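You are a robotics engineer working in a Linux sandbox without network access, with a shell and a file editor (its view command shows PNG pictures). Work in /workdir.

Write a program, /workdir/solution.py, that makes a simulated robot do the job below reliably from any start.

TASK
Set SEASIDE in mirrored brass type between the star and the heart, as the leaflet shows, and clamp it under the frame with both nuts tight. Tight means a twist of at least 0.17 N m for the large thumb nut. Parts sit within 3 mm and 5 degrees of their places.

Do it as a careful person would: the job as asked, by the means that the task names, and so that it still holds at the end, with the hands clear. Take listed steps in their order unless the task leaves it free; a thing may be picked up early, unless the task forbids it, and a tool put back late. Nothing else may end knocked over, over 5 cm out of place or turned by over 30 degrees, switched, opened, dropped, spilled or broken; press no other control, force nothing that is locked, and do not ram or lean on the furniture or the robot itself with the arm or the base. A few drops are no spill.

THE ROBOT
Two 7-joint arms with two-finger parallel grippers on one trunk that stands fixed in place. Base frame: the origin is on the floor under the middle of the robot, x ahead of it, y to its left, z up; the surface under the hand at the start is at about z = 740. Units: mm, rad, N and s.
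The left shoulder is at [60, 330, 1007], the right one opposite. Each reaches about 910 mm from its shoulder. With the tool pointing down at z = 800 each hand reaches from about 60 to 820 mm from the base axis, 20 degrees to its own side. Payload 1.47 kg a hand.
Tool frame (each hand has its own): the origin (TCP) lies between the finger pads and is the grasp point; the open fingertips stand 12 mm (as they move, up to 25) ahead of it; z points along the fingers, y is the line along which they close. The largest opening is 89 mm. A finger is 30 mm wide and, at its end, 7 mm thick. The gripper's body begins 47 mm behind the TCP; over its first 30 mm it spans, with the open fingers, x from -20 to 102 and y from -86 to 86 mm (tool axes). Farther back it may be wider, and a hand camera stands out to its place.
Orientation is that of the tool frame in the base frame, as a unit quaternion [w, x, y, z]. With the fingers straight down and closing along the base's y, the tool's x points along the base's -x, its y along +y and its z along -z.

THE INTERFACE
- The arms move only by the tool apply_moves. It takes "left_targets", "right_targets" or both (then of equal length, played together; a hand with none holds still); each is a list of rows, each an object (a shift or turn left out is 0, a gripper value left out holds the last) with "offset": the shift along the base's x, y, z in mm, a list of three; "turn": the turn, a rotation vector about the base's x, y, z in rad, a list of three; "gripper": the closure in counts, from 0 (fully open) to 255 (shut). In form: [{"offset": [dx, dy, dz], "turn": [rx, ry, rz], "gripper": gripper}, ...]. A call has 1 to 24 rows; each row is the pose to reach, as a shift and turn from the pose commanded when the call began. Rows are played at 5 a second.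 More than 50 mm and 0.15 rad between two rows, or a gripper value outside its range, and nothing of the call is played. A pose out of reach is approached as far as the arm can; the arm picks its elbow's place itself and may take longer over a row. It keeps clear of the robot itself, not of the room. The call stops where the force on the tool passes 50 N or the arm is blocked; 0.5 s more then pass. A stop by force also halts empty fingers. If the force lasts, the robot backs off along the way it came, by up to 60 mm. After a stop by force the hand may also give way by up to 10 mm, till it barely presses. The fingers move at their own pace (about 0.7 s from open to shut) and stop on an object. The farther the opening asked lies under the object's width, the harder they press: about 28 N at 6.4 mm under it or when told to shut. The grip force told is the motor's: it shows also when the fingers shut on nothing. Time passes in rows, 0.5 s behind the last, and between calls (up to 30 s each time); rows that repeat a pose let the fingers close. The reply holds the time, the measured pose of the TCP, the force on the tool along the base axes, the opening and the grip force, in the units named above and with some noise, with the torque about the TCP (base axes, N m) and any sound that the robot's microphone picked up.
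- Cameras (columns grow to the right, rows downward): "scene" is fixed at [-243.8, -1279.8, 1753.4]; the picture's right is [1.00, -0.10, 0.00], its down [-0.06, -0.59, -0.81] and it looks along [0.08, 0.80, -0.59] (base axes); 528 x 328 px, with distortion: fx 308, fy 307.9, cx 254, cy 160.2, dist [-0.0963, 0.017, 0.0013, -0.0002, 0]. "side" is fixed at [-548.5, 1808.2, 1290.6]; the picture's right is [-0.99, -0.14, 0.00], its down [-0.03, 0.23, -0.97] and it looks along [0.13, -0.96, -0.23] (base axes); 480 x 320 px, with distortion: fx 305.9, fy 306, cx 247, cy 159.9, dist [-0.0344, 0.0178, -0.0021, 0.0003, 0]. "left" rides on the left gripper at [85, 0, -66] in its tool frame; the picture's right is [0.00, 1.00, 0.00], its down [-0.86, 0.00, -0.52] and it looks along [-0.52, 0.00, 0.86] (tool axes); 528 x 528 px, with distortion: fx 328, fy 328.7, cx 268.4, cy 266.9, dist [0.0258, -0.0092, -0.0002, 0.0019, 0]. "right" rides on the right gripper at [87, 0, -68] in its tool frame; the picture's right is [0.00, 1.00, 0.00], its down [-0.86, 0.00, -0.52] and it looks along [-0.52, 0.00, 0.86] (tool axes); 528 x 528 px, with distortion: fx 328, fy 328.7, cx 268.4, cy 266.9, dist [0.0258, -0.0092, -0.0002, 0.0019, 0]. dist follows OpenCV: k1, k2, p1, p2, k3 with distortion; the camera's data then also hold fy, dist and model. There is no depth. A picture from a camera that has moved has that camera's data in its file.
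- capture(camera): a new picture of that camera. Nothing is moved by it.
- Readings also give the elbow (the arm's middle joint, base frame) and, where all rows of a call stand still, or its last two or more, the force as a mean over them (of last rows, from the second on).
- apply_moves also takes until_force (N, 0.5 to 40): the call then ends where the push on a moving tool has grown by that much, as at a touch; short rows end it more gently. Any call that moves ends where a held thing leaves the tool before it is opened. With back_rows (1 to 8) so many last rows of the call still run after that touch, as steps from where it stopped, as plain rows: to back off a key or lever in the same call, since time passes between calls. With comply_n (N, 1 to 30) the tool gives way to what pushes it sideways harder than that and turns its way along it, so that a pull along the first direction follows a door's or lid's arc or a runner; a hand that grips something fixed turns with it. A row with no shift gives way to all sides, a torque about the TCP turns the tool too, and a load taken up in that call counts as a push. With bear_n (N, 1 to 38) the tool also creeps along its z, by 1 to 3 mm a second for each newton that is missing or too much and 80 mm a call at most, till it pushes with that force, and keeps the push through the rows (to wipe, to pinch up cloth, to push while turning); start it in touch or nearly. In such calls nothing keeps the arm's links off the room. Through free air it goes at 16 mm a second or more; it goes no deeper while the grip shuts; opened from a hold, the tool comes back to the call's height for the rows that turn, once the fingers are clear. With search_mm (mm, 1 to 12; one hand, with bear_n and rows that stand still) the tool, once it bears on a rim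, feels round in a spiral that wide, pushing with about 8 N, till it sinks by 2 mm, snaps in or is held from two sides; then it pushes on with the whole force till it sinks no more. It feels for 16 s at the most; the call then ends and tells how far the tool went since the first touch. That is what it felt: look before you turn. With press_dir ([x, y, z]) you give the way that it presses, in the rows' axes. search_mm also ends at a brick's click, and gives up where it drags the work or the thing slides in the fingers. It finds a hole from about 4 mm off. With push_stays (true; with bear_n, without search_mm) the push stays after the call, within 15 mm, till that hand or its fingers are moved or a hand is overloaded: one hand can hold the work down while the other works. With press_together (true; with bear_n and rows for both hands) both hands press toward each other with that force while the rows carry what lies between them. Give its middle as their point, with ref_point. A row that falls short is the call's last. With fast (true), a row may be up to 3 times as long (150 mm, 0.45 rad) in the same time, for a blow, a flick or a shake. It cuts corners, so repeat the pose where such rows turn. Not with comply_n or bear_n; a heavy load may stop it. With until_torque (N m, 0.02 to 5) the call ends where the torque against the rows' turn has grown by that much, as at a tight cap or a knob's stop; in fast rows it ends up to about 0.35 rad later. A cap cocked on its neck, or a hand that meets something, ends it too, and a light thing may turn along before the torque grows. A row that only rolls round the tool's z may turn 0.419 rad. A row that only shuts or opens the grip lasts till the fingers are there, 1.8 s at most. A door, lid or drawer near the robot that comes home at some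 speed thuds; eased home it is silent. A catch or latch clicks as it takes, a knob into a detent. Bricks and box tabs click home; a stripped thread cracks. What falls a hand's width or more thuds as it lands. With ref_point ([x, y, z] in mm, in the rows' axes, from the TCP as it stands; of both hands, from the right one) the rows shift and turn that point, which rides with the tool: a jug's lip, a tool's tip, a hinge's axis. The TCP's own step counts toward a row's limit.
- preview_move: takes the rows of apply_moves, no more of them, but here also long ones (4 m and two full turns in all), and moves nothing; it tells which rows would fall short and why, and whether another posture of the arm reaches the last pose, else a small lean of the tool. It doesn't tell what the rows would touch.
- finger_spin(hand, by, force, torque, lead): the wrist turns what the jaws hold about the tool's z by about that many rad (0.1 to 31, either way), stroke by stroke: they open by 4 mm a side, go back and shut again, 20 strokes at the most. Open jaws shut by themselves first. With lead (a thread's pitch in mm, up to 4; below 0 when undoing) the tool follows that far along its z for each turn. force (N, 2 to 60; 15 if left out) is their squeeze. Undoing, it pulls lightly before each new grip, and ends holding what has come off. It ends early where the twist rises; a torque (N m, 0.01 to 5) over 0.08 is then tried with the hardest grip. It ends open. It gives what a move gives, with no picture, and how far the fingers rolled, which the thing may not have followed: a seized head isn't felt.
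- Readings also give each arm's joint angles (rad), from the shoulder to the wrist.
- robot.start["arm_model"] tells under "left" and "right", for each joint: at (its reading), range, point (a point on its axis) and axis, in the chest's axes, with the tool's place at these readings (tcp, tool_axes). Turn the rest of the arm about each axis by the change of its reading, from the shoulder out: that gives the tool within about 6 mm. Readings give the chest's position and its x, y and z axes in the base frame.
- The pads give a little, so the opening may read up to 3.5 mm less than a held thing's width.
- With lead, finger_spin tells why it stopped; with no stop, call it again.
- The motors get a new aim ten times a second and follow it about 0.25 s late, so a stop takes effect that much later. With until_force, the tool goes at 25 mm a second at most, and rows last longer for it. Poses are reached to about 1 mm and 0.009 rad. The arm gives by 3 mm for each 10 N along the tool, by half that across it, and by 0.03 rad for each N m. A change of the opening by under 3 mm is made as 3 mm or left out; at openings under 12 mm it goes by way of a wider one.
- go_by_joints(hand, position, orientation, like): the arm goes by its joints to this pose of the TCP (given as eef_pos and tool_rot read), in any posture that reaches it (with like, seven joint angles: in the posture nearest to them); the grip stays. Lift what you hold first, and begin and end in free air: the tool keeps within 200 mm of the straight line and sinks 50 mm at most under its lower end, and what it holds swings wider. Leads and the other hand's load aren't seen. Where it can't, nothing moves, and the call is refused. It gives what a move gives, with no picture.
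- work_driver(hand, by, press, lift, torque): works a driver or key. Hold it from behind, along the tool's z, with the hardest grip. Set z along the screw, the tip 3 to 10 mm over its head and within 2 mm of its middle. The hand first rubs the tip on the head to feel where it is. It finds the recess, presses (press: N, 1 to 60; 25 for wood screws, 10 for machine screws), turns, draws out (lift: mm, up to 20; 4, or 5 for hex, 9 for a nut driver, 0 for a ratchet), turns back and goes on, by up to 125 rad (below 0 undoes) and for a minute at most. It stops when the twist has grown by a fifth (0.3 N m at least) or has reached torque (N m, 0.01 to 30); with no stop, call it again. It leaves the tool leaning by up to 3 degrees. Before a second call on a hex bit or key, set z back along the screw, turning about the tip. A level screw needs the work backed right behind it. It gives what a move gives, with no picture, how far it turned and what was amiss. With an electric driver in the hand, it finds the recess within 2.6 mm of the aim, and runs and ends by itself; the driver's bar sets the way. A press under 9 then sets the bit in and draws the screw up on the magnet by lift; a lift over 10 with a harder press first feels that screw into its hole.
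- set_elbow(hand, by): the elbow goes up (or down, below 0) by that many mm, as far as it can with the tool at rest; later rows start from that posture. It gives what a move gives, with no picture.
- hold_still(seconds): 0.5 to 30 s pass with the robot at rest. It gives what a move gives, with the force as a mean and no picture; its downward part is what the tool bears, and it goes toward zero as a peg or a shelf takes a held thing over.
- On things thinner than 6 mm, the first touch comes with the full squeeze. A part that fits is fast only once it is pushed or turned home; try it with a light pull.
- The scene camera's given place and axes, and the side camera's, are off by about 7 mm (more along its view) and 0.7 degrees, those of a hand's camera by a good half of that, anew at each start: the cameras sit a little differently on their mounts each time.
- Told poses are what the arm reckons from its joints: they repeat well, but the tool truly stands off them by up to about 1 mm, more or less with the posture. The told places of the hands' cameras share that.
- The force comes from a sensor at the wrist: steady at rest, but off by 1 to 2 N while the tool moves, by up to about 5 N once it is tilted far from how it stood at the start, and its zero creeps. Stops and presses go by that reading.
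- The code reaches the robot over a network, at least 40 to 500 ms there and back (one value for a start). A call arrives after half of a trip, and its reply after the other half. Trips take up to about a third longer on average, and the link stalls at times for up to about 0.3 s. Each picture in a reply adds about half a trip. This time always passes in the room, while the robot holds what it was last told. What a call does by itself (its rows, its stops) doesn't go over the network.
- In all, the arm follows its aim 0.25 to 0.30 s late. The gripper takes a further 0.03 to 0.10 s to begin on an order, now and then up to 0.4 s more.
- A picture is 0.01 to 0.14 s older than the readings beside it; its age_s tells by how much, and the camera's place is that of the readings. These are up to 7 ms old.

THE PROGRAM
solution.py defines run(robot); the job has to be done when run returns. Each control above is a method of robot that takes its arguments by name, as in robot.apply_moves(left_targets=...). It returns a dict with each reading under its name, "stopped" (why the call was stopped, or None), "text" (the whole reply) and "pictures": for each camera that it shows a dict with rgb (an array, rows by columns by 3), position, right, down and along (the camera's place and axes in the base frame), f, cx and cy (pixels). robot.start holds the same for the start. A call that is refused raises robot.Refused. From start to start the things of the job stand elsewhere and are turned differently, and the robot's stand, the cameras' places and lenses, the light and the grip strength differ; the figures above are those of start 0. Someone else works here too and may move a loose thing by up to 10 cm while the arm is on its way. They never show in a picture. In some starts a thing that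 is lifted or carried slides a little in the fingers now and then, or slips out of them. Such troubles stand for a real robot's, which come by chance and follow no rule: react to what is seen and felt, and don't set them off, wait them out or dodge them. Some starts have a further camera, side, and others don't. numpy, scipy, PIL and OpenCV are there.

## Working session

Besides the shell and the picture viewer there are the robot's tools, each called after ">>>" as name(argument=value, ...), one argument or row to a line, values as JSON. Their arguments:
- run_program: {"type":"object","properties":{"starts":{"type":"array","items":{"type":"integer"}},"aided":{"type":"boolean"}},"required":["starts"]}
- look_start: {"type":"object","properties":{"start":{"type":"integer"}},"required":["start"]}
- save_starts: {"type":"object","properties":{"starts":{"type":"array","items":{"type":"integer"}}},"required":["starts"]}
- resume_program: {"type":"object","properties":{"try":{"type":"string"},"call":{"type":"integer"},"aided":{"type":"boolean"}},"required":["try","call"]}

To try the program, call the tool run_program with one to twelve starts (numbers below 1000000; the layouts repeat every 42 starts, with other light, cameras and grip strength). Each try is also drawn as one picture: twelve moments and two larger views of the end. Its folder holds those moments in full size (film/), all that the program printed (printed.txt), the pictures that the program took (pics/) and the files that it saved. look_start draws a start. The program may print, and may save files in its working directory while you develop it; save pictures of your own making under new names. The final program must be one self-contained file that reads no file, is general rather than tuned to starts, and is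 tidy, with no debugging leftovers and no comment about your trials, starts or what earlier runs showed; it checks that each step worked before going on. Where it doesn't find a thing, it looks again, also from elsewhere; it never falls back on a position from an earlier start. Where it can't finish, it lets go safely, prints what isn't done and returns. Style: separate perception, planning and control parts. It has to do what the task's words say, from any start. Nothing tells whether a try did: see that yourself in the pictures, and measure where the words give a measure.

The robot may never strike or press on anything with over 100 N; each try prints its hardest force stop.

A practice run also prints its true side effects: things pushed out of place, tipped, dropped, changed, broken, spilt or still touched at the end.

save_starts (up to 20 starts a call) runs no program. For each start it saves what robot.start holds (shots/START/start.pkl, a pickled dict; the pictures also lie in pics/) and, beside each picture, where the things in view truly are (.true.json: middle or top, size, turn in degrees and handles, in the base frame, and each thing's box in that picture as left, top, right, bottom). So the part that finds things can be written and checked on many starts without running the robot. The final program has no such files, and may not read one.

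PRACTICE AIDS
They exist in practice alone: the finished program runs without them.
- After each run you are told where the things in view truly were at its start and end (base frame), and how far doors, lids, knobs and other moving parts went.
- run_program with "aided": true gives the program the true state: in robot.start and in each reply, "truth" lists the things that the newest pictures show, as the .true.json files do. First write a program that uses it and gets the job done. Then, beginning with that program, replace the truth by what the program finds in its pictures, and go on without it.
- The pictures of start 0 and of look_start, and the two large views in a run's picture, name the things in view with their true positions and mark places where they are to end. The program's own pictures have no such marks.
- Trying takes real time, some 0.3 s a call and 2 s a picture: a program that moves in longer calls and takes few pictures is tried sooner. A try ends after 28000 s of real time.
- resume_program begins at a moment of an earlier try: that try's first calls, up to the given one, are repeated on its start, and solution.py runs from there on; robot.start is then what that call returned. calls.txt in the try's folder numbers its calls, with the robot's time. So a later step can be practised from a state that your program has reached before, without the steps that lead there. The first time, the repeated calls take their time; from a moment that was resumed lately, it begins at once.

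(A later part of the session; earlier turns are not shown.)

```bash
cd /workdir/dev && cat src/a_geometry.py src/b_parts.py src/c_camera.py src/d_glyphs.py
```

```text
"""Sets SEASIDE in mirrored brass type and clamps it under the frame.

The holder is slid to where both hands reach it.  The left hand sets the nine types from
one end of the row to the other, then the right hand lays the frame over them and screws
down the two thumb nuts.  Units are mm, rad and N; poses are 4 x 4 matrices.
"""
from dataclasses import dataclass, replace
from functools import cached_property, lru_cache

import cv2
import numpy as np
from numpy import pi, radians
from numpy.linalg import inv, norm
from scipy.spatial.transform import Rotation


# ======================================================================================
# Geometry
# ======================================================================================

def shift(x=0.0, y=0.0, z=0.0):
    pose = np.eye(4)
    pose[:3, 3] = x, y, z
    return pose


def turn(x=0.0, y=0.0, z=0.0):
    pose = np.eye(4)
    pose[:3, :3] = cv2.Rodrigues(np.array([x, y, z], float))[0]
    return pose


def nudge(six):
    """A pose from three shifts and a rotation vector."""
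    return shift(*six[:3]) @ turn(*six[3:6])


def level(x, y, z, yaw=0.0):
    return shift(x, y, z) @ turn(z=yaw)


def at_height(pose, z):
    return shift(z=z - pose[2, 3]) @ pose


def placed(pose, points):
    return np.asarray(points, float) @ pose[:3, :3].T + pose[:3, 3]


def yaw_of(pose):
    return np.arctan2(pose[1, 0], pose[0, 0])


def wrap(angle, period=2 * pi):
    return (angle + period / 2) % period - period / 2


def turn_between(first, second):
    """Rotation vector, in base axes, that takes the first pose to the second."""
    return Rotation.from_matrix(second[:3, :3] @ first[:3, :3].T).as_rotvec()


def apart(first, second):
    """Horizontal distance between two poses."""
    return norm(first[:2, 3] - second[:2, 3])


def sheet(width, height, step):
    """Points of a raster in the xy plane, centred on the origin, x along its columns."""
    def axis(length):
        half = round(length / 2 / step)
        return np.arange(-half, half + 1) * step
    x, y = np.meshgrid(axis(width), axis(height))
    return np.stack([x, y, np.zeros_like(x)], -1)


def distance_to_lines(lines, points):
    points = points[..., :2]
    nearest = np.full(points.shape[:-1], np.inf)
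    for line in lines:
        line = np.array(line, float)
        for a, b in zip(line[:-1], line[1:]):
            share = np.clip((points - a) @ (b - a) / ((b - a) @ (b - a)), 0, 1)
            nearest = np.minimum(nearest, norm(points - a - share[..., None] * (b - a), axis=-1))
    return nearest


DOWN = turn(y=pi)


# ======================================================================================
# The parts.  Each has its origin in the middle of its underside.
# ======================================================================================

TABLE_Z = 740.0
BOARD_Z = 747.3

ROW = ('heart', 'E', 'D', 'I', 'S', 'A', 'E', 'S', 'star')   # left to right, seen from FRONT
HALF_TURN_GLYPHS = ('S', 'I')
TYPE_HEIGHT = 24.7
TYPE_FACE_Z = 22.95
TYPE_FOOT_Z = 7.0
TYPE_BODY = 18.0
TYPE_FOOT = 26.0

HOLDER_SIZE = (252.0, 52.0)
POCKET_PITCH = 21.2
POCKET_Z = 13.3
RIM_Z = 20.0
STUD_X = 112.0
STUD_Z = 40.0

FRAME_SIZE = (250.0, 44.0)
FRAME_WINDOW = (189.0, 20.0)
FRAME_HEIGHT = 6.0
FRAME_SEAT_Z = POCKET_Z + TYPE_FOOT_Z

NUT_WIDTH = 25.0
NUT_BORE = 6.0
NUT_HEIGHT = 21.0
NUT_SEAT_Z = FRAME_SEAT_Z + FRAME_HEIGHT
THREAD_PITCH = 1.0
THREAD_TURNS = 6

STROKE = 1.23
LETTERS = {
    'S': [[(-4.2, 4.2), (-2, 6), (2, 6), (4.2, 4.2), (4.2, 2), (-4.2, -2), (-4.2, -4.2),
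           (-2, -6), (2, -6), (4.2, -4.2)]],
    'E': [[(-4.1, 6), (4.1, 6), (4.1, -6), (-4.1, -6)], [(4.1, 0), (-2.5, 0)]],
    'F': [[(-4.1, 6), (4.1, 6), (4.1, -6)], [(4.1, 0), (-2.5, 0)]],
    'I': [[(-2.56, 6), (2.56, 6)], [(0, 6), (0, -6)], [(-2.56, -6), (2.56, -6)]],
    'T': [[(-5, 6), (5, 6)], [(0, 6), (0, -6)]],
    'A': [[(-5, -6), (0, 6), (5, -6)], [(-3, -2.24), (3, -2.24)]],
    'D': [[(4.4, 6), (4.4, -6), (-0.8, -6), (-4.4, -3), (-4.4, 3), (-0.8, 6), (4.4, 6)]],
    'R': [[(4.2, -6), (4.2, 6), (-1.9, 6), (-4.2, 4.1), (-4.2, 1.9), (-1.9, 0), (4.2, 0)],
          [(-0.4, 0), (-4.2, -6)]],
}
GLYPHS = (*LETTERS, 'star', 'heart')
STAR_MIDDLE = -0.64


def ornament_outline(glyph):
    if glyph == 'star':
        t = np.arange(10) * pi / 5
        radius = np.tile([7.92, 3.64], 5)
        return np.c_[radius * np.sin(t), radius * np.cos(t) + STAR_MIDDLE]
    t = np.linspace(0, 2 * pi, 40, endpoint=False)
    rise = 13 * np.cos(t) - 5 * np.cos(2 * t) - 2 * np.cos(3 * t) - np.cos(4 * t)
    return np.c_[7.15 * np.sin(t) ** 3, 0.438 * rise + 0.92]


def pocket(holder, place):
    return holder @ shift((place - (len(ROW) - 1) / 2) * POCKET_PITCH, 0, POCKET_Z)


@dataclass
class Type:
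    glyph: str
    pose: np.ndarray
    score: float


OPEN = 89.0


def fingertip(opening):
    """How far the fingertips stand ahead of the TCP at this opening."""
    return np.sqrt(55 ** 2 - (opening / 2 - 8.985) ** 2) - 30.54


# ======================================================================================
# Perception: cameras
# ======================================================================================

class Camera:
    """A hand camera: its pose on the tool, and how warm the wooden table looks to it."""

    def __init__(self, picture, tool):
        pose = shift(*picture['position'])
        axes = np.column_stack([picture['right'], picture['down'], picture['along']])
        pose[:3, :3] = Rotation.from_matrix(axes).as_matrix()
        self.mount = self.told_mount = inv(tool) @ pose
        self.wood_warmth = 0.1


class View:
    """One picture, with the means to go between its pixels and the base frame."""

    def __init__(self, picture, camera, tool, opening):
        self.camera = camera
        self.tool = tool
        self.opening = opening
        self.rgb = picture['rgb'].astype(np.float32)
        self.grey = self.rgb.mean(-1)
        self.warmth = (self.rgb[..., 0] - self.rgb[..., 2]) / (3 * self.grey + 10)
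        self.focal = np.array([picture['f'], picture.get('fy', picture['f'])])
        self.centre = np.array([picture['cx'], picture['cy']])
        self.distortion = np.array(picture.get('dist', np.zeros(5)), float)

    @property
    def pose(self):
        return self.tool @ self.camera.mount

    def pixels(self, points, pose=None):
        seen = placed(inv(self.pose if pose is None else pose), points)
        depth = np.maximum(seen[..., 2], 1e-3)
        x, y = (np.clip(seen[..., i] / depth, -1.5, 1.5) for i in (0, 1))
        r = x * x + y * y
        k1, k2, p1, p2, k3 = self.distortion
        gain = 1 + r * (k1 + r * (k2 + r * k3))
        bent = np.stack([x * gain + 2 * p1 * x * y + p2 * (r + 2 * x * x),
                         y * gain + 2 * p2 * x * y + p1 * (r + 2 * y * y)], -1)
        return bent * self.focal + self.centre

    def sample(self, image, points, pose=None):
        at = self.pixels(points, pose).astype(np.float32)
        return cv2.remap(image, at[..., 0], at[..., 1], cv2.INTER_LINEAR, borderMode=cv2.BORDER_REPLICATE)

    def pixel_size(self, point):
        return norm(self.pose[:3, 3] - point, axis=-1) / self.focal[0]

    @cached_property
    def clear(self):
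        """One where the picture shows the room, zero at its border and on the fingers."""
        mask = np.zeros(self.grey.shape, np.float32)
        mask[3:-3, 3:-3] = 1
        inner, tip = self.opening / 2 - 0.7, fingertip(self.opening) + 1.2
        for side in (-1, 1):
            corners = [(x, side * y, z) for x in (-17.5, 17.5)
                       for y, z in ((inner, tip), (inner + 10, tip), (inner, -58), (inner + 32, -58))]
            at = self.pixels(corners, self.camera.mount)
            cv2.fillConvexPoly(mask, cv2.convexHull(at.astype(np.int32)), 0)
        mask[490:] = 0
        return mask

    def shows(self, points):
        at = np.clip(np.round(self.pixels(points)).astype(int), 0, np.array(self.grey.shape[::-1]) - 1)
        return self.clear[at[..., 1], at[..., 0]] > 0


@dataclass
class Edges:
    """Points on a part's edges, with the way each edge runs and the side that is lighter."""
    points: np.ndarray
    along: np.ndarray
    lighter: np.ndarray

    @classmethod
    def of(cls, segments, step):
        """From straight edges, each given as (start, end, way to the lighter side)."""
        rows = []
        for start, end, lighter in np.array(segments, float):
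            length = norm(end - start)
            rows += [(point, (end - start) / length, lighter)
                     for point in np.linspace(start, end, max(2, int(length / step) + 1))]
        return cls(*np.array(rows).swapaxes(0, 1))

    def __add__(self, other):
        return Edges(*(np.vstack(pair) for pair in zip(vars(self).values(), vars(other).values())))

    def only(self, chosen):
        return Edges(self.points[chosen], self.along[chosen], self.lighter[chosen])

    def contrast(self, view, image, camera_pose):
        light, dark = (view.sample(image, (self.points + side * self.lighter)[None], camera_pose) for side in (0.6, -0.6))
        return np.mean((light - dark) / (light + dark + 20))

    def seek(self, view, image, camera_pose, reach):
        """Searches the image across each edge.  Gives pixels, normals and step heights."""
        at = view.pixels(self.points, camera_pose)
        along = view.pixels(self.points + 0.2 * self.along, camera_pose) - at
        along /= norm(along, axis=1, keepdims=True) + 1e-9
        normal = along[:, ::-1] * (-1, 1)
        lighter = view.pixels(self.points + 0.2 * self.lighter, camera_pose) - at
        normal *= np.where((normal * lighter).sum(1) < 0, -1, 1)[:, None]
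        steps = np.arange(-reach - 1.5, reach + 1.51, 0.25)
        profile = 0
        for side in (-1, 0, 1):
            line = (at + side * along)[:, None] + steps[:, None] * normal[:, None]
            line = line.astype(np.float32)
            profile = profile + cv2.remap(image, line[..., 0], line[..., 1], cv2.INTER_CUBIC) / 3
        rise = profile[:, 6:] - profile[:, :-6]
        best = rise[:, 3:-3].argmax(1) + 3
        before, peak, after = (rise[np.arange(len(best)), best + k] for k in (-2, 0, 2))
        fine = 0.5 * np.clip(0.5 * (before - after) / np.minimum(before - 2 * peak + after, -1e-6), -1, 1)
        return at + (steps[best + 3] + fine)[:, None] * normal, normal, peak

    def fit(self, view, image, camera_pose, count, reaches):
        """Adjusts so many values, of about unit spread, till the edges lie on steps in the image.

        camera_pose gives the camera's pose in the edges' frame for such values.  Returns the
        values, and for each point whether it found its edge.
        """
        values = np.zeros(count + 1)    # the last one is how far blur moves all the edges
        for reach in reaches:
            found, normal, height = self.seek(view, image, camera_pose(values[:-1]), reach)
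            strong = height > 0.25 * np.percentile(height, 75)

            def misfit(trial):
                at = view.pixels(self.points, camera_pose(trial[:-1]))
                return ((at - found) * normal).sum(1) + 0.4 * np.tanh(trial[-1] / 2)

            for tolerance in reach * np.array([1, 0.5, 0.3, 0.2, 0.2]):
                error = misfit(values)
                slopes = np.array([misfit(values + step) - error for step in 0.01 * np.eye(count + 1)]) / 0.01
                weighted = slopes * strong / (1 + (error / tolerance) ** 2) * 400 / len(error)
                values -= np.linalg.solve(weighted @ slopes.T + np.eye(count + 1), weighted @ error + values)
        return values[:-1], strong & (np.abs(misfit(values)) < 1.0)


FINGER_OUTLINE = [((11, 43.42, 8.95), (-11, 43.42, 8.95), (0, 0, 1)),
                  ((-12.12, 43.42, 7), (-12.12, 43.42, -18), (-1, 0, 0)),
                  ((16, 51.33, 7), (16, 51.33, -1), (0, 1, 0)),
                  ((16, 47.7, 9.61), (16, 50.5, 9.61), (0, 0, 1)),
                  ((12, 55.22, -4), (12, 55.32, -18), (0, 1, 0))]


def calibrate(views):
    """Finds the camera's true place from the outline of the open fingers in its pictures.

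    Returns the share of that outline that was found.
    """
    view = views[-1]
    camera = view.camera
    mount = camera.told_mount
    lightest = np.max([cv2.GaussianBlur(v.grey, (0, 0), 0.5) for v in views], 0)
    edges = Edges.of([*FINGER_OUTLINE, *(np.array(FINGER_OUTLINE) * (1, -1, 1))], 0.8)
    spread = np.array([3, 3, 6, 0.006, 0.006, 0.006])
    steps = [shift(x, y, z) for x in np.arange(-5, 5.1) for y in np.arange(-6, 6.1) for z in np.arange(-18, 18.1, 2)]
    start = max(steps, key=lambda step: edges.contrast(view, lightest, mount @ step))
    values, found = edges.fit(view, lightest, lambda v: mount @ start @ nudge(v * spread), 6, (6, 3, 2))
    camera.mount = mount @ start @ nudge(values * spread)
    grey, warmth = views[0].grey[:200], views[0].warmth[:200]
    camera.wood_warmth = np.median(warmth[grey > np.percentile(grey, 60)])
    return found.mean()


def top_view(view, image, z, step):
    """What a picture shows of the work area in the plane at z, zero where it shows nothing."""
    points = placed(shift(530, 0, z), sheet(720, 1400, step))
    shown = view.shows(points)
    return points, view.sample(image, points) * shown, shown


# ======================================================================================
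# Perception: types
# ======================================================================================

@lru_cache(None)
def glyph_raster(glyph, blur):
    """The raised strokes of a glyph on a raster of 0.1 mm, blurred by that many mm."""
    points = sheet(26, 26, 0.1)
    if glyph in LETTERS:
        image = np.clip((STROKE - distance_to_lines(LETTERS[glyph], points)) / 0.1 + 0.5, 0, 1)
    else:
        image = np.zeros(points.shape[:2], np.uint8)
        corners = np.round((ornament_outline(glyph) + 13) * 160).astype(np.int32)
        cv2.fillPoly(image, [corners], 1, shift=4)
    return cv2.GaussianBlur(image.astype(np.float32), (0, 0), blur * 10)


def glyph_image(glyph, points, blur):
    at = ((points[..., :2] + 13) * 10).astype(np.float32)
    return cv2.remap(glyph_raster(glyph, round(blur, 1)), at[..., 0], at[..., 1], cv2.INTER_LINEAR)


@lru_cache(None)
def glyph_bank():
    """Every glyph at every turn, as unit templates on a disc, on a raster of 1 mm."""
    points = sheet(18, 18, 1.0)
    disc = norm(points, axis=-1) < 9.3
    labels = [(glyph, yaw) for glyph in GLYPHS for yaw in radians(np.arange(0, 360, 12))]
    bank = np.array([glyph_image(glyph, placed(turn(z=-yaw), points), 0.8)[disc]
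                     for glyph, yaw in labels])
    bank -= bank.mean(1, keepdims=True)
    return labels, bank / norm(bank, axis=1, keepdims=True), disc


def fit_glyph(view, glyph, pose):
    """Slides and turns a type in the plane of its glyph till that matches the picture."""
    step = 0.4
    points = sheet(16.8, 16.8, step)
    blur = np.clip(0.2 + 0.6 * view.pixel_size(pose[:3, 3]), 0.3, 1.2)
    model = glyph_image(glyph, points, blur)
    along_y, along_x = np.gradient(model, step)
    x, y = points[..., 0], points[..., 1]
    used = (glyph_image(glyph, points, 0.9) > 0.06) | (np.hypot(x, y) < 7.2)
    terms = np.stack([model, along_x, along_y, x * along_y - y * along_x,
                      np.ones_like(x), x * model, y * model], -1)[used]
    solver = np.linalg.pinv(terms)
    for _ in range(12):
        seen = view.sample(view.rgb[..., 1], placed(pose, points + (0, 0, TYPE_HEIGHT)))[used]
        weights = solver @ seen
        if weights[0] < 3:
            return Type(glyph, pose, 0.0)
        dx, dy, dyaw = np.clip(-weights[1:4] / weights[0], (-1, -1, -0.15), (1, 1, 0.15))
        pose = pose @ level(dx, dy, 0, dyaw)
        if np.hypot(dx, dy) + 6 * abs(dyaw) < 0.01:
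            break
    return Type(glyph, pose, np.corrcoef(seen, model[used])[0, 1])


def face_colours(view, found):
    """The colours where the dark square face round this glyph has to lie."""
    points = sheet(16.4, 16.4, 0.4)
    rim = (np.abs(points).max(-1) > 5.5) & (glyph_image(found.glyph, points, 0.9) < 0.02)
    return view.sample(view.rgb, placed(found.pose, points + (0, 0, TYPE_FACE_Z)))[rim]


def is_type(view, found):
    corners = placed(found.pose, sheet(17, 17, 8.5) + (0, 0, TYPE_HEIGHT))
    red, _, blue = np.median(face_colours(view, found), 0)
    return found.score > 0.87 and red < 2 * blue + 8 and view.shows(corners).all()


def square_star(view, star):
    """Of the five turns that fit a star, the one in which its square face fits too."""
    def unevenness(found):
        colours = face_colours(view, found)
        return np.mean(np.abs(colours - np.median(colours, 0)))
    middle = shift(y=STAR_MIDDLE)
    return min((Type('star', star.pose @ middle @ turn(z=k * 2 * pi / 5) @ inv(middle), star.score)
                for k in range(5)), key=unevenness)


def find_types(view, floor_z):
    """The upright types in a picture, taken to stand at this height."""
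    labels, bank, disc = glyph_bank()
    points, green, shown = top_view(view, view.rgb[..., 1], floor_z + TYPE_HEIGHT, 1.0)
    windows = np.lib.stride_tricks.sliding_window_view(np.pad(green, 9), disc.shape)
    strokes = cv2.morphologyEx(green, cv2.MORPH_TOPHAT, np.ones((13, 13), np.uint8))
    darkest = cv2.erode(green, np.ones((13, 13), np.uint8))
    promising = cv2.blur(strokes, (11, 11)) > 0.15 * darkest + 4
    near = view.pixel_size(points) < 1.5
    rows, columns = np.nonzero(promising & near & (cv2.erode(shown.astype(np.uint8), np.ones((13, 13))) > 0))
    scores, best = np.zeros((2, *points.shape[:2]), np.float32)
    for part in np.array_split(np.arange(len(rows)), len(rows) // 8000 + 1):
        patches = windows[rows[part], columns[part]][:, disc]
        patches -= patches.mean(1, keepdims=True)
        match = patches @ bank.T / (norm(patches, axis=1, keepdims=True) + 1e-3)
        scores[rows[part], columns[part]] = match.max(1, initial=0)
        best[rows[part], columns[part]] = match.argmax(1)
    peaks = (scores > 0.62) & (scores == cv2.dilate(scores, np.ones((19, 19), np.uint8)))
    types = []
    for row, column in zip(*np.nonzero(peaks)):
        x, y, _ = points[row, column]
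        match = (bank @ windows[row, column][disc]).reshape(len(GLYPHS), -1)
        guesses = [labels[k] for k in np.argsort(-match.ravel())[:6]]
        found = max((fit_glyph(view, glyph, level(x, y, floor_z, yaw)) for glyph, yaw in guesses),
                    key=lambda t: t.score)
        if found.glyph == 'star':
            found = square_star(view, found)
        if is_type(view, found):
            types.append(found)
    return types
```

```bash
cd /workdir/dev && cat src/e_things.py src/f_bench.py
```

```text
# ======================================================================================
# Perception: holder, frame and nuts
# ======================================================================================

def within(points, length, width):
    return (np.abs(points[..., 0]) <= length / 2) & (np.abs(points[..., 1]) <= width / 2)


def find_bar(view, likeness, z, size, window):
    """The level pose at which a bar of this size best fills what is like it, and how well."""
    step = 2.5
    points, values, _ = top_view(view, likeness.astype(np.float32), z, step)
    best = (-1.0, None)
    for yaw in radians(np.arange(0, 180, 3)):
        local = placed(turn(z=-yaw), sheet(size[0] + 40, size[0] + 40, step))
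        inside = within(local, *size) & ~within(local, *window)
        around = within(local, size[0] + 32, size[1] + 32) & ~within(local, size[0] + 10, size[1] + 10)
        kernel = (inside / inside.sum() - around / around.sum()).astype(np.float32) / 2
        _, score, _, (column, row) = cv2.minMaxLoc(
            cv2.filter2D(values, -1, kernel, borderType=cv2.BORDER_CONSTANT))
        if score > best[0]:
            best = (score, level(*points[row, column], yaw))
    return best


def outline(view, pose, sides):
    """The edges that bound a part in this view.

    Each side is (axis, half length, profile); its profile lists corners as (offset, height).
    """
    camera = placed(inv(pose), view.pose[:3, 3])
    segments = []
    for axis, half, profile in sides:
        out, along = np.eye(3)[axis], np.eye(3)[1 - axis]
        for sign in (-1, 1):
            offset, z = max(profile, key=lambda c: (c[0] - sign * camera[axis]) / (camera[2] - c[1]))
            middle = sign * offset * out + (0, 0, z)
            segments.append((middle - half * along, middle + half * along, sign * out))
    edges = Edges.of(segments, 1.5)
    margins = [view.shows(placed(pose, edges.points + side * edges.lighter)) for side in (-1.5, 1.5)]
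    return edges.only(margins[0] & margins[1])


def fit_part(view, image, pose, sides, spread, reach):
    """Refines a part's pose on its outline.  Gives the pose, and the edge points that were found."""
    for reaches in ((reach, reach / 2 + 1), (2.5, 2)):
        edges = outline(view, pose, sides)
        if len(edges.points) < 30:
            return pose, 0.0, edges
        values, found = edges.fit(view, image, lambda v: inv(pose @ nudge(v * spread)) @ view.pose, 6, reaches)
        pose = pose @ nudge(values * spread)
    return pose, found.mean(), edges.only(found)


def ends_seen(edges):
    """How many of a bar's two ends are among these edge points."""
    across = np.abs(edges.lighter[:, 0]) > 0.5
    return sum(np.sum(across & (end * edges.points[:, 0] > 0)) >= 6 for end in (-1, 1))


# The holder's polished flanks mirror the table, so its grey ends at their upper edges.
HOLDER_SIDES = [(1, 119, [(26, POCKET_Z), (18, RIM_Z)]),
                (0, 16, [(126, POCKET_Z), (124, RIM_Z)])]
FRAME_SIDES = [(1, 118, [(22, 0), (22, FRAME_HEIGHT)]),
               (0, 16, [(125, 0), (125, FRAME_HEIGHT)]),
               (0, 7, [(-FRAME_WINDOW[0] / 2, 0), (-FRAME_WINDOW[0] / 2, FRAME_HEIGHT)])]


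def greyness(view):
    """One on grey things, minus one on the wooden table and on brass."""
    return np.clip((view.camera.wood_warmth - 0.05 - view.warmth) / 0.025, -1, 1)


def brassiness(view):
    """One on brass, also where it gleams too brightly to show its colour, else zero."""
    return np.float32((view.warmth > view.camera.wood_warmth + 0.04) | (view.rgb[..., 0] > 245))


def floor_under(view, pose, radius):
    """The height of what a thing stands on, by the colour round it: a grey board or the table."""
    points = placed(at_height(pose, BOARD_Z), ring(radius, 1).points)
    grey = view.sample(greyness(view).astype(np.float32), points[None])[0] > 0
    return BOARD_Z if grey[view.shows(points)].sum() > 0.35 * view.shows(points).sum() else TABLE_Z


def moved_to_floor(view, pose, height, floor_z):
    """The pose, moved along the line of sight to its top till it stands on that floor."""
    eye, top = view.pose[:3, 3], placed(pose, (0, 0, height))
    return shift(*(top - eye) * (floor_z - pose[2, 3]) / (top[2] - eye[2])) @ pose


def standing_types(view):
    """The types that stand on a board or on the table."""
    types = []
    for found in find_types(view, BOARD_Z):
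        floor_z = floor_under(view, found.pose, 23)
        types.append(fit_glyph(view, found.glyph, moved_to_floor(view, found.pose, TYPE_HEIGHT, floor_z)))
    return types


def fit_holder(view, pose, reach=6):
    """As fit_part.  The holder's place along its length stays as it is unless an end is seen."""
    image = view.rgb[..., 0] - view.rgb[..., 2]
    fitted, share, edges = fit_part(view, image, pose, HOLDER_SIDES, (5, 5, 0, 0, 0, 0.03), reach)
    if not ends_seen(edges):
        fitted = fitted @ shift(x=(inv(fitted) @ pose)[0, 3])
    return fitted, share, edges


def find_holder(view):
    score, pose = find_bar(view, greyness(view), TABLE_Z + POCKET_Z, HOLDER_SIZE, window=(192, 30))
    if score < 0.72:
        return None
    pose, share, edges = fit_holder(view, pose @ shift(z=-POCKET_Z))
    return pose if share > 0.55 and ends_seen(edges) == 2 else None


def pocket_edges(view, holder, empty):
    """The pockets' rim near the camera, and where the empty pockets' dark walls meet their floors and tops."""
    eye = placed(inv(holder), view.pose[:3, 3])[0]
    half = len(ROW) * POCKET_PITCH / 2 - 2
    edges = Edges.of([((-half, side * 14.3, RIM_Z), (half, side * 14.3, RIM_Z), (0, side, 0)) for side in (-1, 1)], 2)
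    for place in empty:
        for side in (-1, 1):
            for offset, z, lighter in ((9.4, POCKET_Z, -side), (10.15, RIM_Z - 0.3, side)):
                x = pocket(np.eye(4), place)[0, 3] + side * offset
                if side * (x - eye) > 3:
                    edges += Edges.of([((x, -10, z), (x, 10, z), (lighter, 0, 0))], 1)
    return edges.only((np.abs(edges.points[:, 0] - eye) < 60) & view.shows(placed(holder, edges.points)))


def fit_pockets(view, holder, empty):
    """Refines the holder's pose on a close view of its pockets; None if they aren't there."""
    spread = np.array([2, 2, 0, 0, 0, 0.02])
    edges = pocket_edges(view, holder, empty)
    if len(edges.points) < 30:
        return None
    offsets = sorted(np.arange(-7, 7.1, 0.5), key=abs)
    has_walls = np.any(edges.lighter[:, 0])
    holder = max((holder @ shift(x, y) for x in (offsets if has_walls else [0]) for y in offsets),
                 key=lambda pose: edges.contrast(view, view.grey, inv(pose) @ view.pose))
    edges = pocket_edges(view, holder, empty)
    values, found = edges.fit(view, np.log(view.grey + 10),
                              lambda v: inv(holder @ nudge(v * spread)) @ view.pose, 6, (2, 1.5, 1.5))
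    note('pockets', holder @ nudge(values * spread), found.mean())
    return holder @ nudge(values * spread) if found.mean() > 0.6 else None


def shows_label(view, holder):
    """Whether the red FRONT label is seen on this side of the holder."""
    flank = holder @ shift(0, -HOLDER_SIZE[1] / 2, POCKET_Z / 2) @ turn(x=pi / 2)
    points = placed(flank, sheet(80, 30, 1.0))
    red, green, blue = np.moveaxis(view.sample(view.rgb, points), -1, 0)
    label = (red > 1.35 * green) & (red - green > 2 * (green - blue)) & view.shows(points)
    return label.sum() > 150 and placed(inv(flank), view.pose[:3, 3])[2] > 0


def fit_held_frame(view, pose, lengthwise=False):
    """As fit_part, for a close view.  Its place along its length needs a plain ground behind the window."""
    if lengthwise:
        edges = outline(view, pose, FRAME_SIDES)
        pose = max((pose @ shift(x, 0, z) for x in np.arange(-8, 8.1, 0.5) for z in np.arange(-8, 8.1)),
                   key=lambda pose: edges.contrast(view, view.grey, inv(pose) @ view.pose))
    return fit_part(view, view.grey, pose, FRAME_SIDES, (3 * lengthwise, 1, 5, 0.01, 0.04, 0.01), 12)


def frame_sits(view, seat):
    """Whether a close view shows the frame down at its seat, with both of its ends."""
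    frame, share, _ = fit_held_frame(view, seat)
    ends = placed(inv(seat) @ frame, [(-STUD_X, 0, 0), (STUD_X, 0, 0)])
    note('ends', ends, share)
    return share > 0.5 and ends[:, 2].max() < 7


def find_frame(view):
    surround = cv2.morphologyEx(cv2.blur(view.grey, (5, 5)), cv2.MORPH_CLOSE, np.ones((121, 121), np.uint8))
    darkness = np.clip((0.55 - view.grey / (surround + 1)) / 0.1, -1, 1)
    score, pose = find_bar(view, darkness, BOARD_Z + 12, FRAME_SIZE, FRAME_WINDOW)
    if score < 0.55:
        return None
    pose, share, edges = fit_part(view, view.grey, pose @ shift(z=-FRAME_HEIGHT), FRAME_SIDES, (5, 5, 2, 0, 0, 0.03), 6)
    note('frame', pose, score, share, ends_seen(edges))
    return pose if share > 0.45 and ends_seen(edges) == 2 else None


def ring(radius, lighter):
    angle = np.linspace(0, 2 * pi, 36, endpoint=False)
    out = np.c_[np.cos(angle), np.sin(angle), np.zeros(36)]
    return Edges(radius * out, out[:, [1, 0, 2]] * (-1, 1, 0), lighter * out)


def fit_nut(view, pose, spread=(2, 2, 0)):
    """Refines a nut's place on its bore and the rim of its top; None if they aren't there."""
    top = pose @ shift(z=NUT_HEIGHT)
    colour = np.median(view.sample(view.rgb, placed(top, ring(8, 1).points)[None])[0], 0)
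    unlike = np.minimum(norm(view.rgb - colour, axis=-1), 0.45 * norm(colour)).astype(np.float32)
    edges = ring(NUT_BORE / 2, -1) + ring(NUT_WIDTH / 2, 1)
    reach = 1.5 / view.pixel_size(top[:3, 3]) + 1
    values, found = edges.fit(view, unlike, lambda v: inv(top @ shift(*v * spread)) @ view.pose, 3, (reach, 2, 2))
    return pose @ shift(*values * spread) if found.mean() > 0.55 else None


def shows_nut(view, pose):
    """Whether the brass top of a nut is seen at about this pose."""
    face = placed(pose @ shift(z=NUT_HEIGHT), ring(8, 1).points)
    return view.sample(brassiness(view), face[None]).mean() > 0.7


def nut_rise(view, pose):
    """How far above this pose a nut stands, by where a slanting view shows its dark bore."""
    def darkness(rise):
        bore, face = (view.sample(view.grey, placed(pose @ shift(z=NUT_HEIGHT + rise), ring(radius, 1).points)[None])
                      for radius in (NUT_BORE / 2 - 0.7, NUT_BORE / 2 + 0.7))
        return face.mean() - bore.mean()
    return max(np.arange(-3, 9, 0.25), key=darkness)


def find_nuts(view, floor_z):
    """The nuts that stand at this height: brass discs with a dark bore."""
    step = 1.0
    points, red, shown = top_view(view, view.rgb[..., 0], floor_z + NUT_HEIGHT, step)
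    radius = norm(sheet(24, 24, step), axis=-1)

    def mean_over(image, chosen):
        return cv2.filter2D(image.astype(np.float32), -1, (chosen / chosen.sum()).astype(np.float32))

    face = (radius > 4.5) & (radius < 10.5)
    brass = view.sample(brassiness(view), points) > 0.5
    level_red = mean_over(red, face) + 1
    unevenness = np.sqrt(np.maximum(mean_over(red ** 2, face) - (level_red - 1) ** 2, 0)) / level_red
    score = (1 - mean_over(red, radius < 2.1) / level_red - 2 * unevenness) * (mean_over(brass & shown, face) > 0.9)
    peaks = (score > 0.12) & (score == cv2.dilate(score, np.ones((21, 21), np.uint8)))
    nuts = [fit_nut(view, shift(*point) @ shift(z=-NUT_HEIGHT)) for point in points[peaks]]
    return [nut for nut in nuts if nut is not None]


def standing_nuts(view):
    """The nuts that stand on a board or on the table."""
    return [moved_to_floor(view, nut, NUT_HEIGHT, floor_under(view, nut, 22)) for nut in find_nuts(view, BOARD_Z)]


# ======================================================================================
# Perception: what is known of the table
# ======================================================================================

def types_in_pockets(view, holder, slack):
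    """For each place seen to hold its type the right way round, how far that is from the pocket's middle."""
    offsets = {}
    for found in find_types(view, holder[2, 3] + POCKET_Z):
        period = pi if found.glyph in HALF_TURN_GLYPHS else 2 * pi
        for place, glyph in enumerate(ROW):
            offset = inv(pocket(holder, place)) @ found.pose
            if glyph == found.glyph and norm(offset[:2, 3]) < slack and abs(wrap(yaw_of(offset), period)) < radians(5):
                offsets[place] = offset[:2, 3]
    return offsets


def align_to_row(view, holder, offsets):
    """The holder's pose as its types tell it.  Those seen from straight above count most."""
    places = np.array(list(offsets))
    along, across = np.array(list(offsets.values())).T
    points = np.array([pocket(np.eye(4), place)[:3, 3] for place in places])
    sizes = view.pixel_size(placed(holder, points + (0, 0, TYPE_HEIGHT)))
    weights = (sizes.min() / sizes) ** 2
    slope = 0.0
    if np.ptp(places) >= 4:
        slope = np.polyfit(points[:, 0], across, 1, w=weights)[0]
    return holder @ level(np.average(along, weights=weights ** 6),
                          np.average(across - slope * points[:, 0], weights=weights), 0, slope)


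class Bench:
    """The places of the parts, as last seen."""

    def __init__(self):
        self.holder = None
        self.frame = None
        self.types = []     # the loose ones
        self.nuts = []
        self.back = 0.0     # the x behind which the table isn't known to be free

    def on_holder(self, pose):
        return self.holder is not None and within(placed(inv(self.holder), pose[:3, 3]), *np.add(HOLDER_SIZE, 10))

    def is_loose(self, view, pose, height):
        """Whether a part, seen as if it stood at this pose, can't just as well stand on the holder."""
        raised = moved_to_floor(view, pose, height, TABLE_Z + NUT_SEAT_Z)
        return not self.on_holder(pose) and not self.on_holder(raised)

    @staticmethod
    def is_stale(view, pose, seen):
        """Whether this view shows a place well enough to replace what was known of it."""
        points = placed(pose, sheet(36, 36, 18) + (0, 0, TYPE_FACE_Z))
        plain = view.shows(points).all() and view.pixel_size(pose[:3, 3]) < 1.0
        return plain or any(apart(pose, other) < 15 for other in seen)

    def note_types(self, view):
        seen = [t for t in standing_types(view) if self.is_loose(view, t.pose, TYPE_HEIGHT)]
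        self.types = seen + [t for t in self.types if not self.is_stale(view, t.pose, [s.pose for s in seen])]

    def note_nuts(self, view):
        seen = [nut for nut in standing_nuts(view) if self.is_loose(view, nut, NUT_HEIGHT)]
        self.nuts = seen + [nut for nut in self.nuts if not self.is_stale(view, nut, seen)]

    def note_row(self, view, filled):
        """Refines the holder's pose, taking it to hold that many types.

        Gives the places whose types are seen to sit right, or None if the holder isn't where it was.
        """
        empty = range(filled, len(ROW))
        holder = fit_pockets(view, self.holder, empty) if empty else self.holder
        if holder is None:
            return None
        offsets = types_in_pockets(view, holder, 3 if empty else 8)
        note('row', *(f'{place}:{x:.1f},{y:.1f}' for place, (x, y) in offsets.items()))
        if not empty:
            middle = np.median(list(offsets.values()) or [(0, 0)], 0)
            offsets = {place: offset for place, offset in offsets.items() if norm(offset - middle) < 2.2}
            if not offsets:
                return None
            holder = align_to_row(view, holder, offsets)
        self.holder = holder
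        return set(offsets)

    def forget(self, pose):
        self.types = [t for t in self.types if apart(t.pose, pose) > 1]
        self.nuts = [nut for nut in self.nuts if apart(nut, pose) > 1]

    def obstacles(self):
        """Each as its pose and its length and width."""
        return [*((t.pose, (TYPE_BODY, TYPE_BODY)) for t in self.types),
                *((nut, (NUT_WIDTH, NUT_WIDTH)) for nut in self.nuts), (self.holder, HOLDER_SIZE)]
```

```bash
cd /workdir/dev && cat src/g_planning.py src/h_control.py
```

```text
# ======================================================================================
# Planning
# ======================================================================================

SAFE_Z = 857.0          # TCP height from which the empty hand may travel by its joints
CARRY_Z = 790.0         # height of the underside of a carried part
WORK_X = 400.0
LONGEST_STRETCH = 643.0     # from shoulder to wrist
LOOK_RAY = np.array([-np.sin(0.15), 0, np.cos(0.15)])   # tool axes; clear of the fingers
FINGER_WIDTH = 32.0
FINGER_THICKNESS = 9.0
HAND_CORNERS = [(104, -30, -47), (104, 30, -47), (115, 0, -67), (0, -86, -47), (0, 86, -47)]


class Kinematics:
    """Tells whether, and with which joint angles, an arm reaches a pose with its elbow up."""

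    def __init__(self, start, side):
        model = start['arm_model'][side]
        chest = np.array(start['chest position'])
        self.sign = 1 if side == 'left' else -1
        self.rest = np.array(model['at'])
        self.limits = np.array(model['range']).T + [[0.08], [-0.08]]
        self.points = np.array(model['point']) + chest
        self.axes = np.array(model['axis']) / norm(model['axis'], axis=1, keepdims=True)
        self.tool = shift(*(model['tcp'] + chest))
        self.tool[:3, :3] = Rotation.from_matrix(np.array(model['tool_axes']).T).as_matrix()
        self.shoulder = self.points[1]

    def bearing(self, pose):
        return np.arctan2(*(pose[:3, 3] - self.shoulder)[1::-1])

    def roll(self, pose):
        """About the angle of the last joint."""
        return wrap(self.sign * (yaw_of(pose @ DOWN) - self.bearing(pose)) - pi)

    def rolled(self, pose, roll):
        """A downward tool at the place of this pose, with the last joint at about that angle."""
        return shift(*pose[:3, 3]) @ attitude(self.bearing(pose) + self.sign * (roll + pi))

    def forward(self, angles):
        moved, points, axes = np.eye(4), [], []
        for point, axis, angle in zip(self.points, self.axes, angles - self.rest):
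            points.append(placed(moved, point))
            axes.append(moved[:3, :3] @ axis)
            moved = moved @ shift(*point) @ turn(*axis * angle) @ shift(*-point)
        return moved @ self.tool, np.array(points), np.array(axes)

    def solve(self, pose):
        """Joint angles for this pose, or None."""
        angles = np.array([-self.sign * self.bearing(pose), 0.3, 0, 1.3, 0, 1.0, self.roll(pose)])
        for _ in range(40):
            reached, points, axes = self.forward(angles)
            error = np.r_[pose[:3, 3] - reached[:3, 3], 300 * turn_between(reached, pose)]
            if norm(error) < 0.5:
                in_range = np.all((angles > self.limits[0]) & (angles < self.limits[1]))
                return angles if in_range and norm(points[5] - self.shoulder) < LONGEST_STRETCH else None
            jacobian = np.vstack([np.cross(axes, reached[:3, 3] - points).T, 300 * axes.T])
            jacobian[:, 2] = 0
            step = jacobian.T @ np.linalg.solve(jacobian @ jacobian.T + 25 * np.eye(6), error)
            angles = angles + step / max(1, np.abs(step).max() / 0.3)
        return None

    def reaches(self, *poses):
        return all(self.solve(pose) is not None for pose in poses)

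    def swing(self, start, goal):
        """The turn about the vertical from start to goal that keeps the wrist within its range."""
        direct = wrap(yaw_of(goal) - yaw_of(start))
        if abs(direct) < 0.1:
            return direct
        return self.sign * (self.roll(goal) - self.roll(start)) + self.bearing(goal) - self.bearing(start)


def straight_path(start, goal, swing, step, angle_step):
    """Evenly spaced poses that lead from start to goal, turning by swing about the vertical."""
    way = goal[:3, 3] - start[:3, 3]
    tilt = turn_between(start, turn(z=-swing) @ goal)
    count = int(max(norm(way) / step, (abs(swing) + norm(tilt)) / angle_step)) + 1
    path = []
    for share in np.arange(1, count + 1) / count:
        pose = turn(z=share * swing) @ turn(*share * tilt) @ start
        pose[:3, 3] = start[:3, 3] + share * way
        path.append(pose)
    return path


def attitude(yaw, lean=0.0):
    """A downward tool, turned about the vertical and leant about the line its fingers close along."""
    return turn(z=yaw) @ turn(y=lean) @ DOWN


def looking_at(point, tool, camera):
    """The tool, shifted at its height till its camera looks nearly straight down on the point."""
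    eye = placed(tool, camera.mount[:3, 3])
    ray = tool[:3, :3] @ LOOK_RAY
    seen = eye + ray * (point[2] - eye[2]) / ray[2]
    return shift(*(point - seen)) @ tool


def grip_pose(x, tip_z, yaw, lean, width):
    """A grip in the part's frame, by the place of the middle of the fingertips and their lowest corner."""
    lowest = FINGER_WIDTH / 2 * abs(np.sin(lean))
    return shift(x, 0, tip_z + lowest) @ attitude(yaw, lean) @ shift(z=-fingertip(width))


def clearance(points, obstacles):
    """Least horizontal distance of the points from things given as (pose, (length, width))."""
    least = np.inf
    for pose, size in obstacles:
        outside = np.abs(placed(inv(pose), points)[..., :2]) - np.array(size) / 2
        least = min(least, norm(np.maximum(outside, 0), axis=-1).min())
    return least


def finger_room(tool, opening, obstacles):
    tip = fingertip(opening)
    end = sheet(FINGER_WIDTH, FINGER_THICKNESS, 2.25).reshape(-1, 3)
    points = [end + (0, side * (opening + FINGER_THICKNESS) / 2, z) for side in (-1, 1) for z in (tip, tip - 15)]
    return clearance(placed(tool, np.vstack(points)), obstacles)


def overhang(tool, back):
    """How far the hand's body passes a wall that rises from x = back and leans away like the leaflet."""
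    corners = placed(tool, HAND_CORNERS)
    return max(0.0, np.max(corners[:, 0] - back - 0.5 * (corners[:, 2] - TABLE_Z)))


@dataclass
class Grip:
    """A way to take a part."""
    part: np.ndarray        # where the part is
    hold: np.ndarray        # the tool in the part's frame
    width: float
    opening: float
    cost: float
    leeway: float = 2.5         # how far short of their height the fingers may meet the floor
    goal: np.ndarray = None     # where the part is to go

    @property
    def tool(self):
        return self.part @ self.hold

    @property
    def hover(self):
        return at_height(self.tool, SAFE_Z)


def best_grip(grips, arm, bench, goals):
    """The cheapest grip that has room and is within reach, also at one of the part's goals; or None."""
    kinematics = arm.kinematics
    rated = []
    for grip in grips:
        others = [obstacle for obstacle in bench.obstacles() if apart(obstacle[0], grip.part) > 1e-6]
        room = finger_room(grip.tool, grip.opening, others)
        if room < 1.5:
            continue
        detour = min(2.0, 0.05 * apart(arm.aim, grip.tool)) + min(2.0, norm(turn_between(arm.aim, grip.tool)))
        cost = grip.cost + 2 * max(0, 6 - room) + overhang(grip.tool, bench.back) + detour
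        rated += [(cost + 2 * abs(kinematics.swing(grip.tool, goal @ grip.hold)), replace(grip, goal=goal))
                  for goal in goals]
    for cost, grip in sorted(rated, key=lambda pair: pair[0]):
        if kinematics.reaches(grip.hover, grip.tool, grip.goal @ grip.hold):
            return replace(grip, cost=cost)
    return None


def setting_grips(found):
    """Grips that set a type beside its neighbour: the fingers stand out toward the empty pockets."""
    flips = (0, pi) if found.glyph in HALF_TURN_GLYPHS else (0,)
    return [Grip(found.pose @ turn(z=flip), grip_pose(7 + 0.2 * abs(lean), 10, yaw, radians(lean), TYPE_BODY),
                 TYPE_BODY, opening, 2 * abs(lean) + 30 - opening)
            for flip in flips for yaw in (0, pi) for lean in (0, -4, 4, -8, 8) for opening in (30, 25)]


def fetching_grips(found):
    """Grips that only bring a type to where it is easier to take."""
    return [Grip(found.pose, turn(z=yaw) @ grip_pose(x, 9, 0, radians(lean), TYPE_BODY),
                 TYPE_BODY, opening, abs(lean) + abs(x) + 30 - opening)
            for yaw in np.arange(4) * pi / 2 for x in (0, -8, 8, -14, 14)
            for lean in (0, -7, 7, -14, 14, -21, 21, -28, 28) for opening in (30, 24)]


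def holder_grips(holder):
    return [Grip(holder, grip_pose(x, 3.5, yaw, radians(lean), HOLDER_SIZE[1]), HOLDER_SIZE[1], 72,
                 2 * abs(lean) + 0.3 * abs(x))
            for yaw in (0, pi) for x in (0, -25, 25, -50, 50, -75, 75) for lean in (0, -7, 7, -14, 14)]


def frame_grips(frame):
    """Grips a little off the frame's middle, so that the camera sees an end of its window."""
    return [Grip(frame @ turn(z=flip), grip_pose(-x, -5, 0, radians(lean), FRAME_SIZE[1]), FRAME_SIZE[1], 62,
                 3 * abs(lean) + 0.3 * abs(x - 15), leeway=9)
            for flip in (0, pi) for x in (15, 28, 41) for lean in (0, -5, 5, -10, 10)]


# A nut is held by the top of its head alone, so that the turning fingers pass over the types.
NUT_HOLD = grip_pose(0, NUT_HEIGHT - 7, 0, 0, NUT_WIDTH)
NUT_OPENING = 37


def nut_grips(nut):
    return [Grip(nut @ turn(z=yaw), NUT_HOLD, NUT_WIDTH, NUT_OPENING, 0)
            for yaw in radians(np.arange(0, 360, 30))]


def likeliest_offset(misses, play):
    """Where to try next for a hole with this much play, after these tries have missed it."""
    spots = play * sheet(10, 10, 0.33).reshape(-1, 3)
    chance = (1 + (norm(spots, axis=1) / play) ** 2) ** -2
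    for miss in misses:
        chance[np.abs(spots - miss)[:, :2].max(1) < play] *= 0.1
    goes_in = np.abs(spots[:, None] - spots).max(-1) < 0.8 * play
    return spots[np.argmax(goes_in @ chance)]


def free_spot(bench, arm):
    """A place on the bare table, on the arm's side of the holder, to put a small part down."""
    sign = arm.kinematics.sign
    spots = [level(x, bench.holder[1, 3] + sign * y, TABLE_Z, yaw_of(bench.holder))
             for y in (200, 270) for x in (WORK_X, WORK_X - 70)]
    return max(spots, key=lambda spot: min(55, clearance(spot[None, :3, 3], bench.obstacles())))


# ======================================================================================
# Control
# ======================================================================================

class Setback(Exception):
    """A step went wrong; another attempt may put it right."""


class Arm:
    """One arm with its gripper and its camera."""

    def __init__(self, robot, side):
        self.robot = robot
        self.side = side
        self.reply = robot.start
        self.kinematics = Kinematics(robot.start, side)
        self.camera = Camera(robot.start['pictures'][side], self.pose)
        self.aim = self.pose    # the commanded pose, from which rows are counted
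        self.load = None        # the grip by which a part is being carried

    @property
    def pose(self):
        w, x, y, z = self.reply[f'{self.side}_tool_rot']
        pose = shift(*self.reply[f'{self.side}_eef_pos'])
        pose[:3, :3] = Rotation.from_quat([x, y, z, w]).as_matrix()
        return pose

    @property
    def opening(self):
        return self.reply[f'{self.side}_gripper_width']

    def holds(self, width):
        return -4 < self.opening - width < 2.5

    def call(self, control, **arguments):
        """Runs a control of the robot and gives the reason why it stopped, if any."""
        try:
            self.reply = getattr(self.robot, control)(**arguments)
        except self.robot.Refused as refusal:
            raise Setback(f'{control} was refused: {refusal}') from refusal
        if self.load and self.opening < self.load.width / 2:
            self.load, self.aim = None, self.pose
            raise Setback(f'a part slipped out of the {self.side} hand')
        return self.reply['stopped']

    def rows(self, rows, **options):
        return self.call('apply_moves', **{f'{self.side}_targets': rows}, **options)

    def look(self):
        self.call('hold_still', seconds=0.5)
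        picture = self.robot.capture(camera=self.side)['pictures'][self.side]
        return View(picture, self.camera, self.pose, self.opening)

    def open(self, opening):
        self.load = None
        if abs(opening - self.opening) > 1:
            self.rows([{'gripper': int(np.clip(round((89.2 - opening) / 0.3525), 0, 255))}])

    def shut_on(self, width):
        self.rows([{'gripper': 255}])
        if not self.holds(width):
            raise Setback(f'the {self.side} hand missed its grip')

    def play(self, path, **options):
        """Goes through these poses and gives the reason why it stopped early, if it did."""
        for first in range(0, len(path), 20):
            part = path[first:first + 20]
            stopped = self.rows([{'offset': (pose[:3, 3] - self.aim[:3, 3]).tolist(),
                                  'turn': turn_between(self.aim, pose).tolist()} for pose in part], **options)
            if stopped:
                self.aim = self.pose
                return stopped
            self.aim = part[-1]
        return None

    def move(self, goal, step=35.0, angle_step=0.14):
        """Goes straight to the goal, with or without a load."""
        swing = self.kinematics.swing(self.aim, goal)
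        stopped = self.play(straight_path(self.aim, goal, swing, step, angle_step))
        if stopped or norm(self.pose[:3, 3] - goal[:3, 3]) > 8:
            self.aim = self.pose
            raise Setback(f'the {self.side} hand fell short: {stopped or "out of reach"}')

    def rise(self, z):
        if self.aim[2, 3] < z - 1:
            self.move(at_height(self.aim, z), step=20)

    def travel(self, goal):
        """Takes the empty hand to a goal at or over the safe height."""
        angles = self.kinematics.solve(goal)
        if angles is None:
            raise Setback(f'a pose is out of reach of the {self.side} hand')
        self.rise(SAFE_Z)
        x, y, z, w = Rotation.from_matrix(goal[:3, :3]).as_quat().tolist()
        stopped = self.call('go_by_joints', hand=self.side, position=goal[:3, 3].tolist(),
                            orientation=[w, x, y, z], like=angles.tolist())
        self.aim = self.pose if stopped else goal
        if stopped:
            raise Setback(f'the {self.side} hand was stopped: {stopped}')

    def lower(self, z, force, slow=10.0, beyond=0.0):
        """Goes straight down to this height or that far beyond, slowly at the end, or till it meets the force.

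        Returns how far above the height it ended.
        """
        start = self.aim
        heights = np.r_[np.arange(z + slow, start[2, 3] - 1, 5.0)[::-1],
                        np.arange(z - beyond, min(z + slow, start[2, 3]) - 0.5, 2.0)[::-1]]
        if self.play([at_height(start, height) for height in heights], until_force=force):
            if apart(self.aim, start) < 2:
                self.aim = at_height(start, self.aim[2, 3])
        return self.pose[2, 3] - z

    def insert(self, seat, slack, play, force=5, slow=10.0):
        """Takes the held part over its place and down, and tells whether it came within slack of the seat.

        Where it meets the rim, it is lifted and tried a little to the side.
        """
        self.move(at_height(seat, self.aim[2, 3]))
        misses = []
        while self.lower(seat[2, 3], force, slow, beyond=2) > slack:
            note('miss', self.pose[2, 3] - seat[2, 3], inv(seat) @ self.pose)
            misses.append((inv(seat) @ self.pose)[:3, 3])
            if len(misses) > 14:
                return False
            z = self.pose[2, 3] + 3
            self.play([at_height(self.aim, z), at_height(seat @ shift(*likeliest_offset(misses, play)), z)])
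        note('insert', len(misses), self.pose[2, 3] - seat[2, 3], inv(seat) @ self.pose)
        return True

    def twist(self, angle, step, sink=0.0, **options):
        """Turns the downward tool clockwise on the spot.  Tells whether it was stopped."""
        start = self.aim
        goal = shift(z=-sink) @ start @ turn(z=angle)
        stopped = self.play(straight_path(start, goal, -angle, 50, step), **options)
        if stopped:
            self.aim = shift(*start[:2, 3], self.aim[2, 3]) @ attitude(yaw_of(self.aim @ DOWN))
        return bool(stopped)

    def roll_to(self, roll, z):
        self.twist(self.kinematics.sign * (self.kinematics.roll(self.aim) - roll), 0.4, self.aim[2, 3] - z)

    def stroke(self, *twist, **options):
        """Grips the nut between the fingers, twists and lets go.  Tells whether the twist was stopped."""
        self.shut_on(NUT_WIDTH)
        stopped = self.twist(*twist, **options)
        self.open(NUT_OPENING)
        return stopped
```

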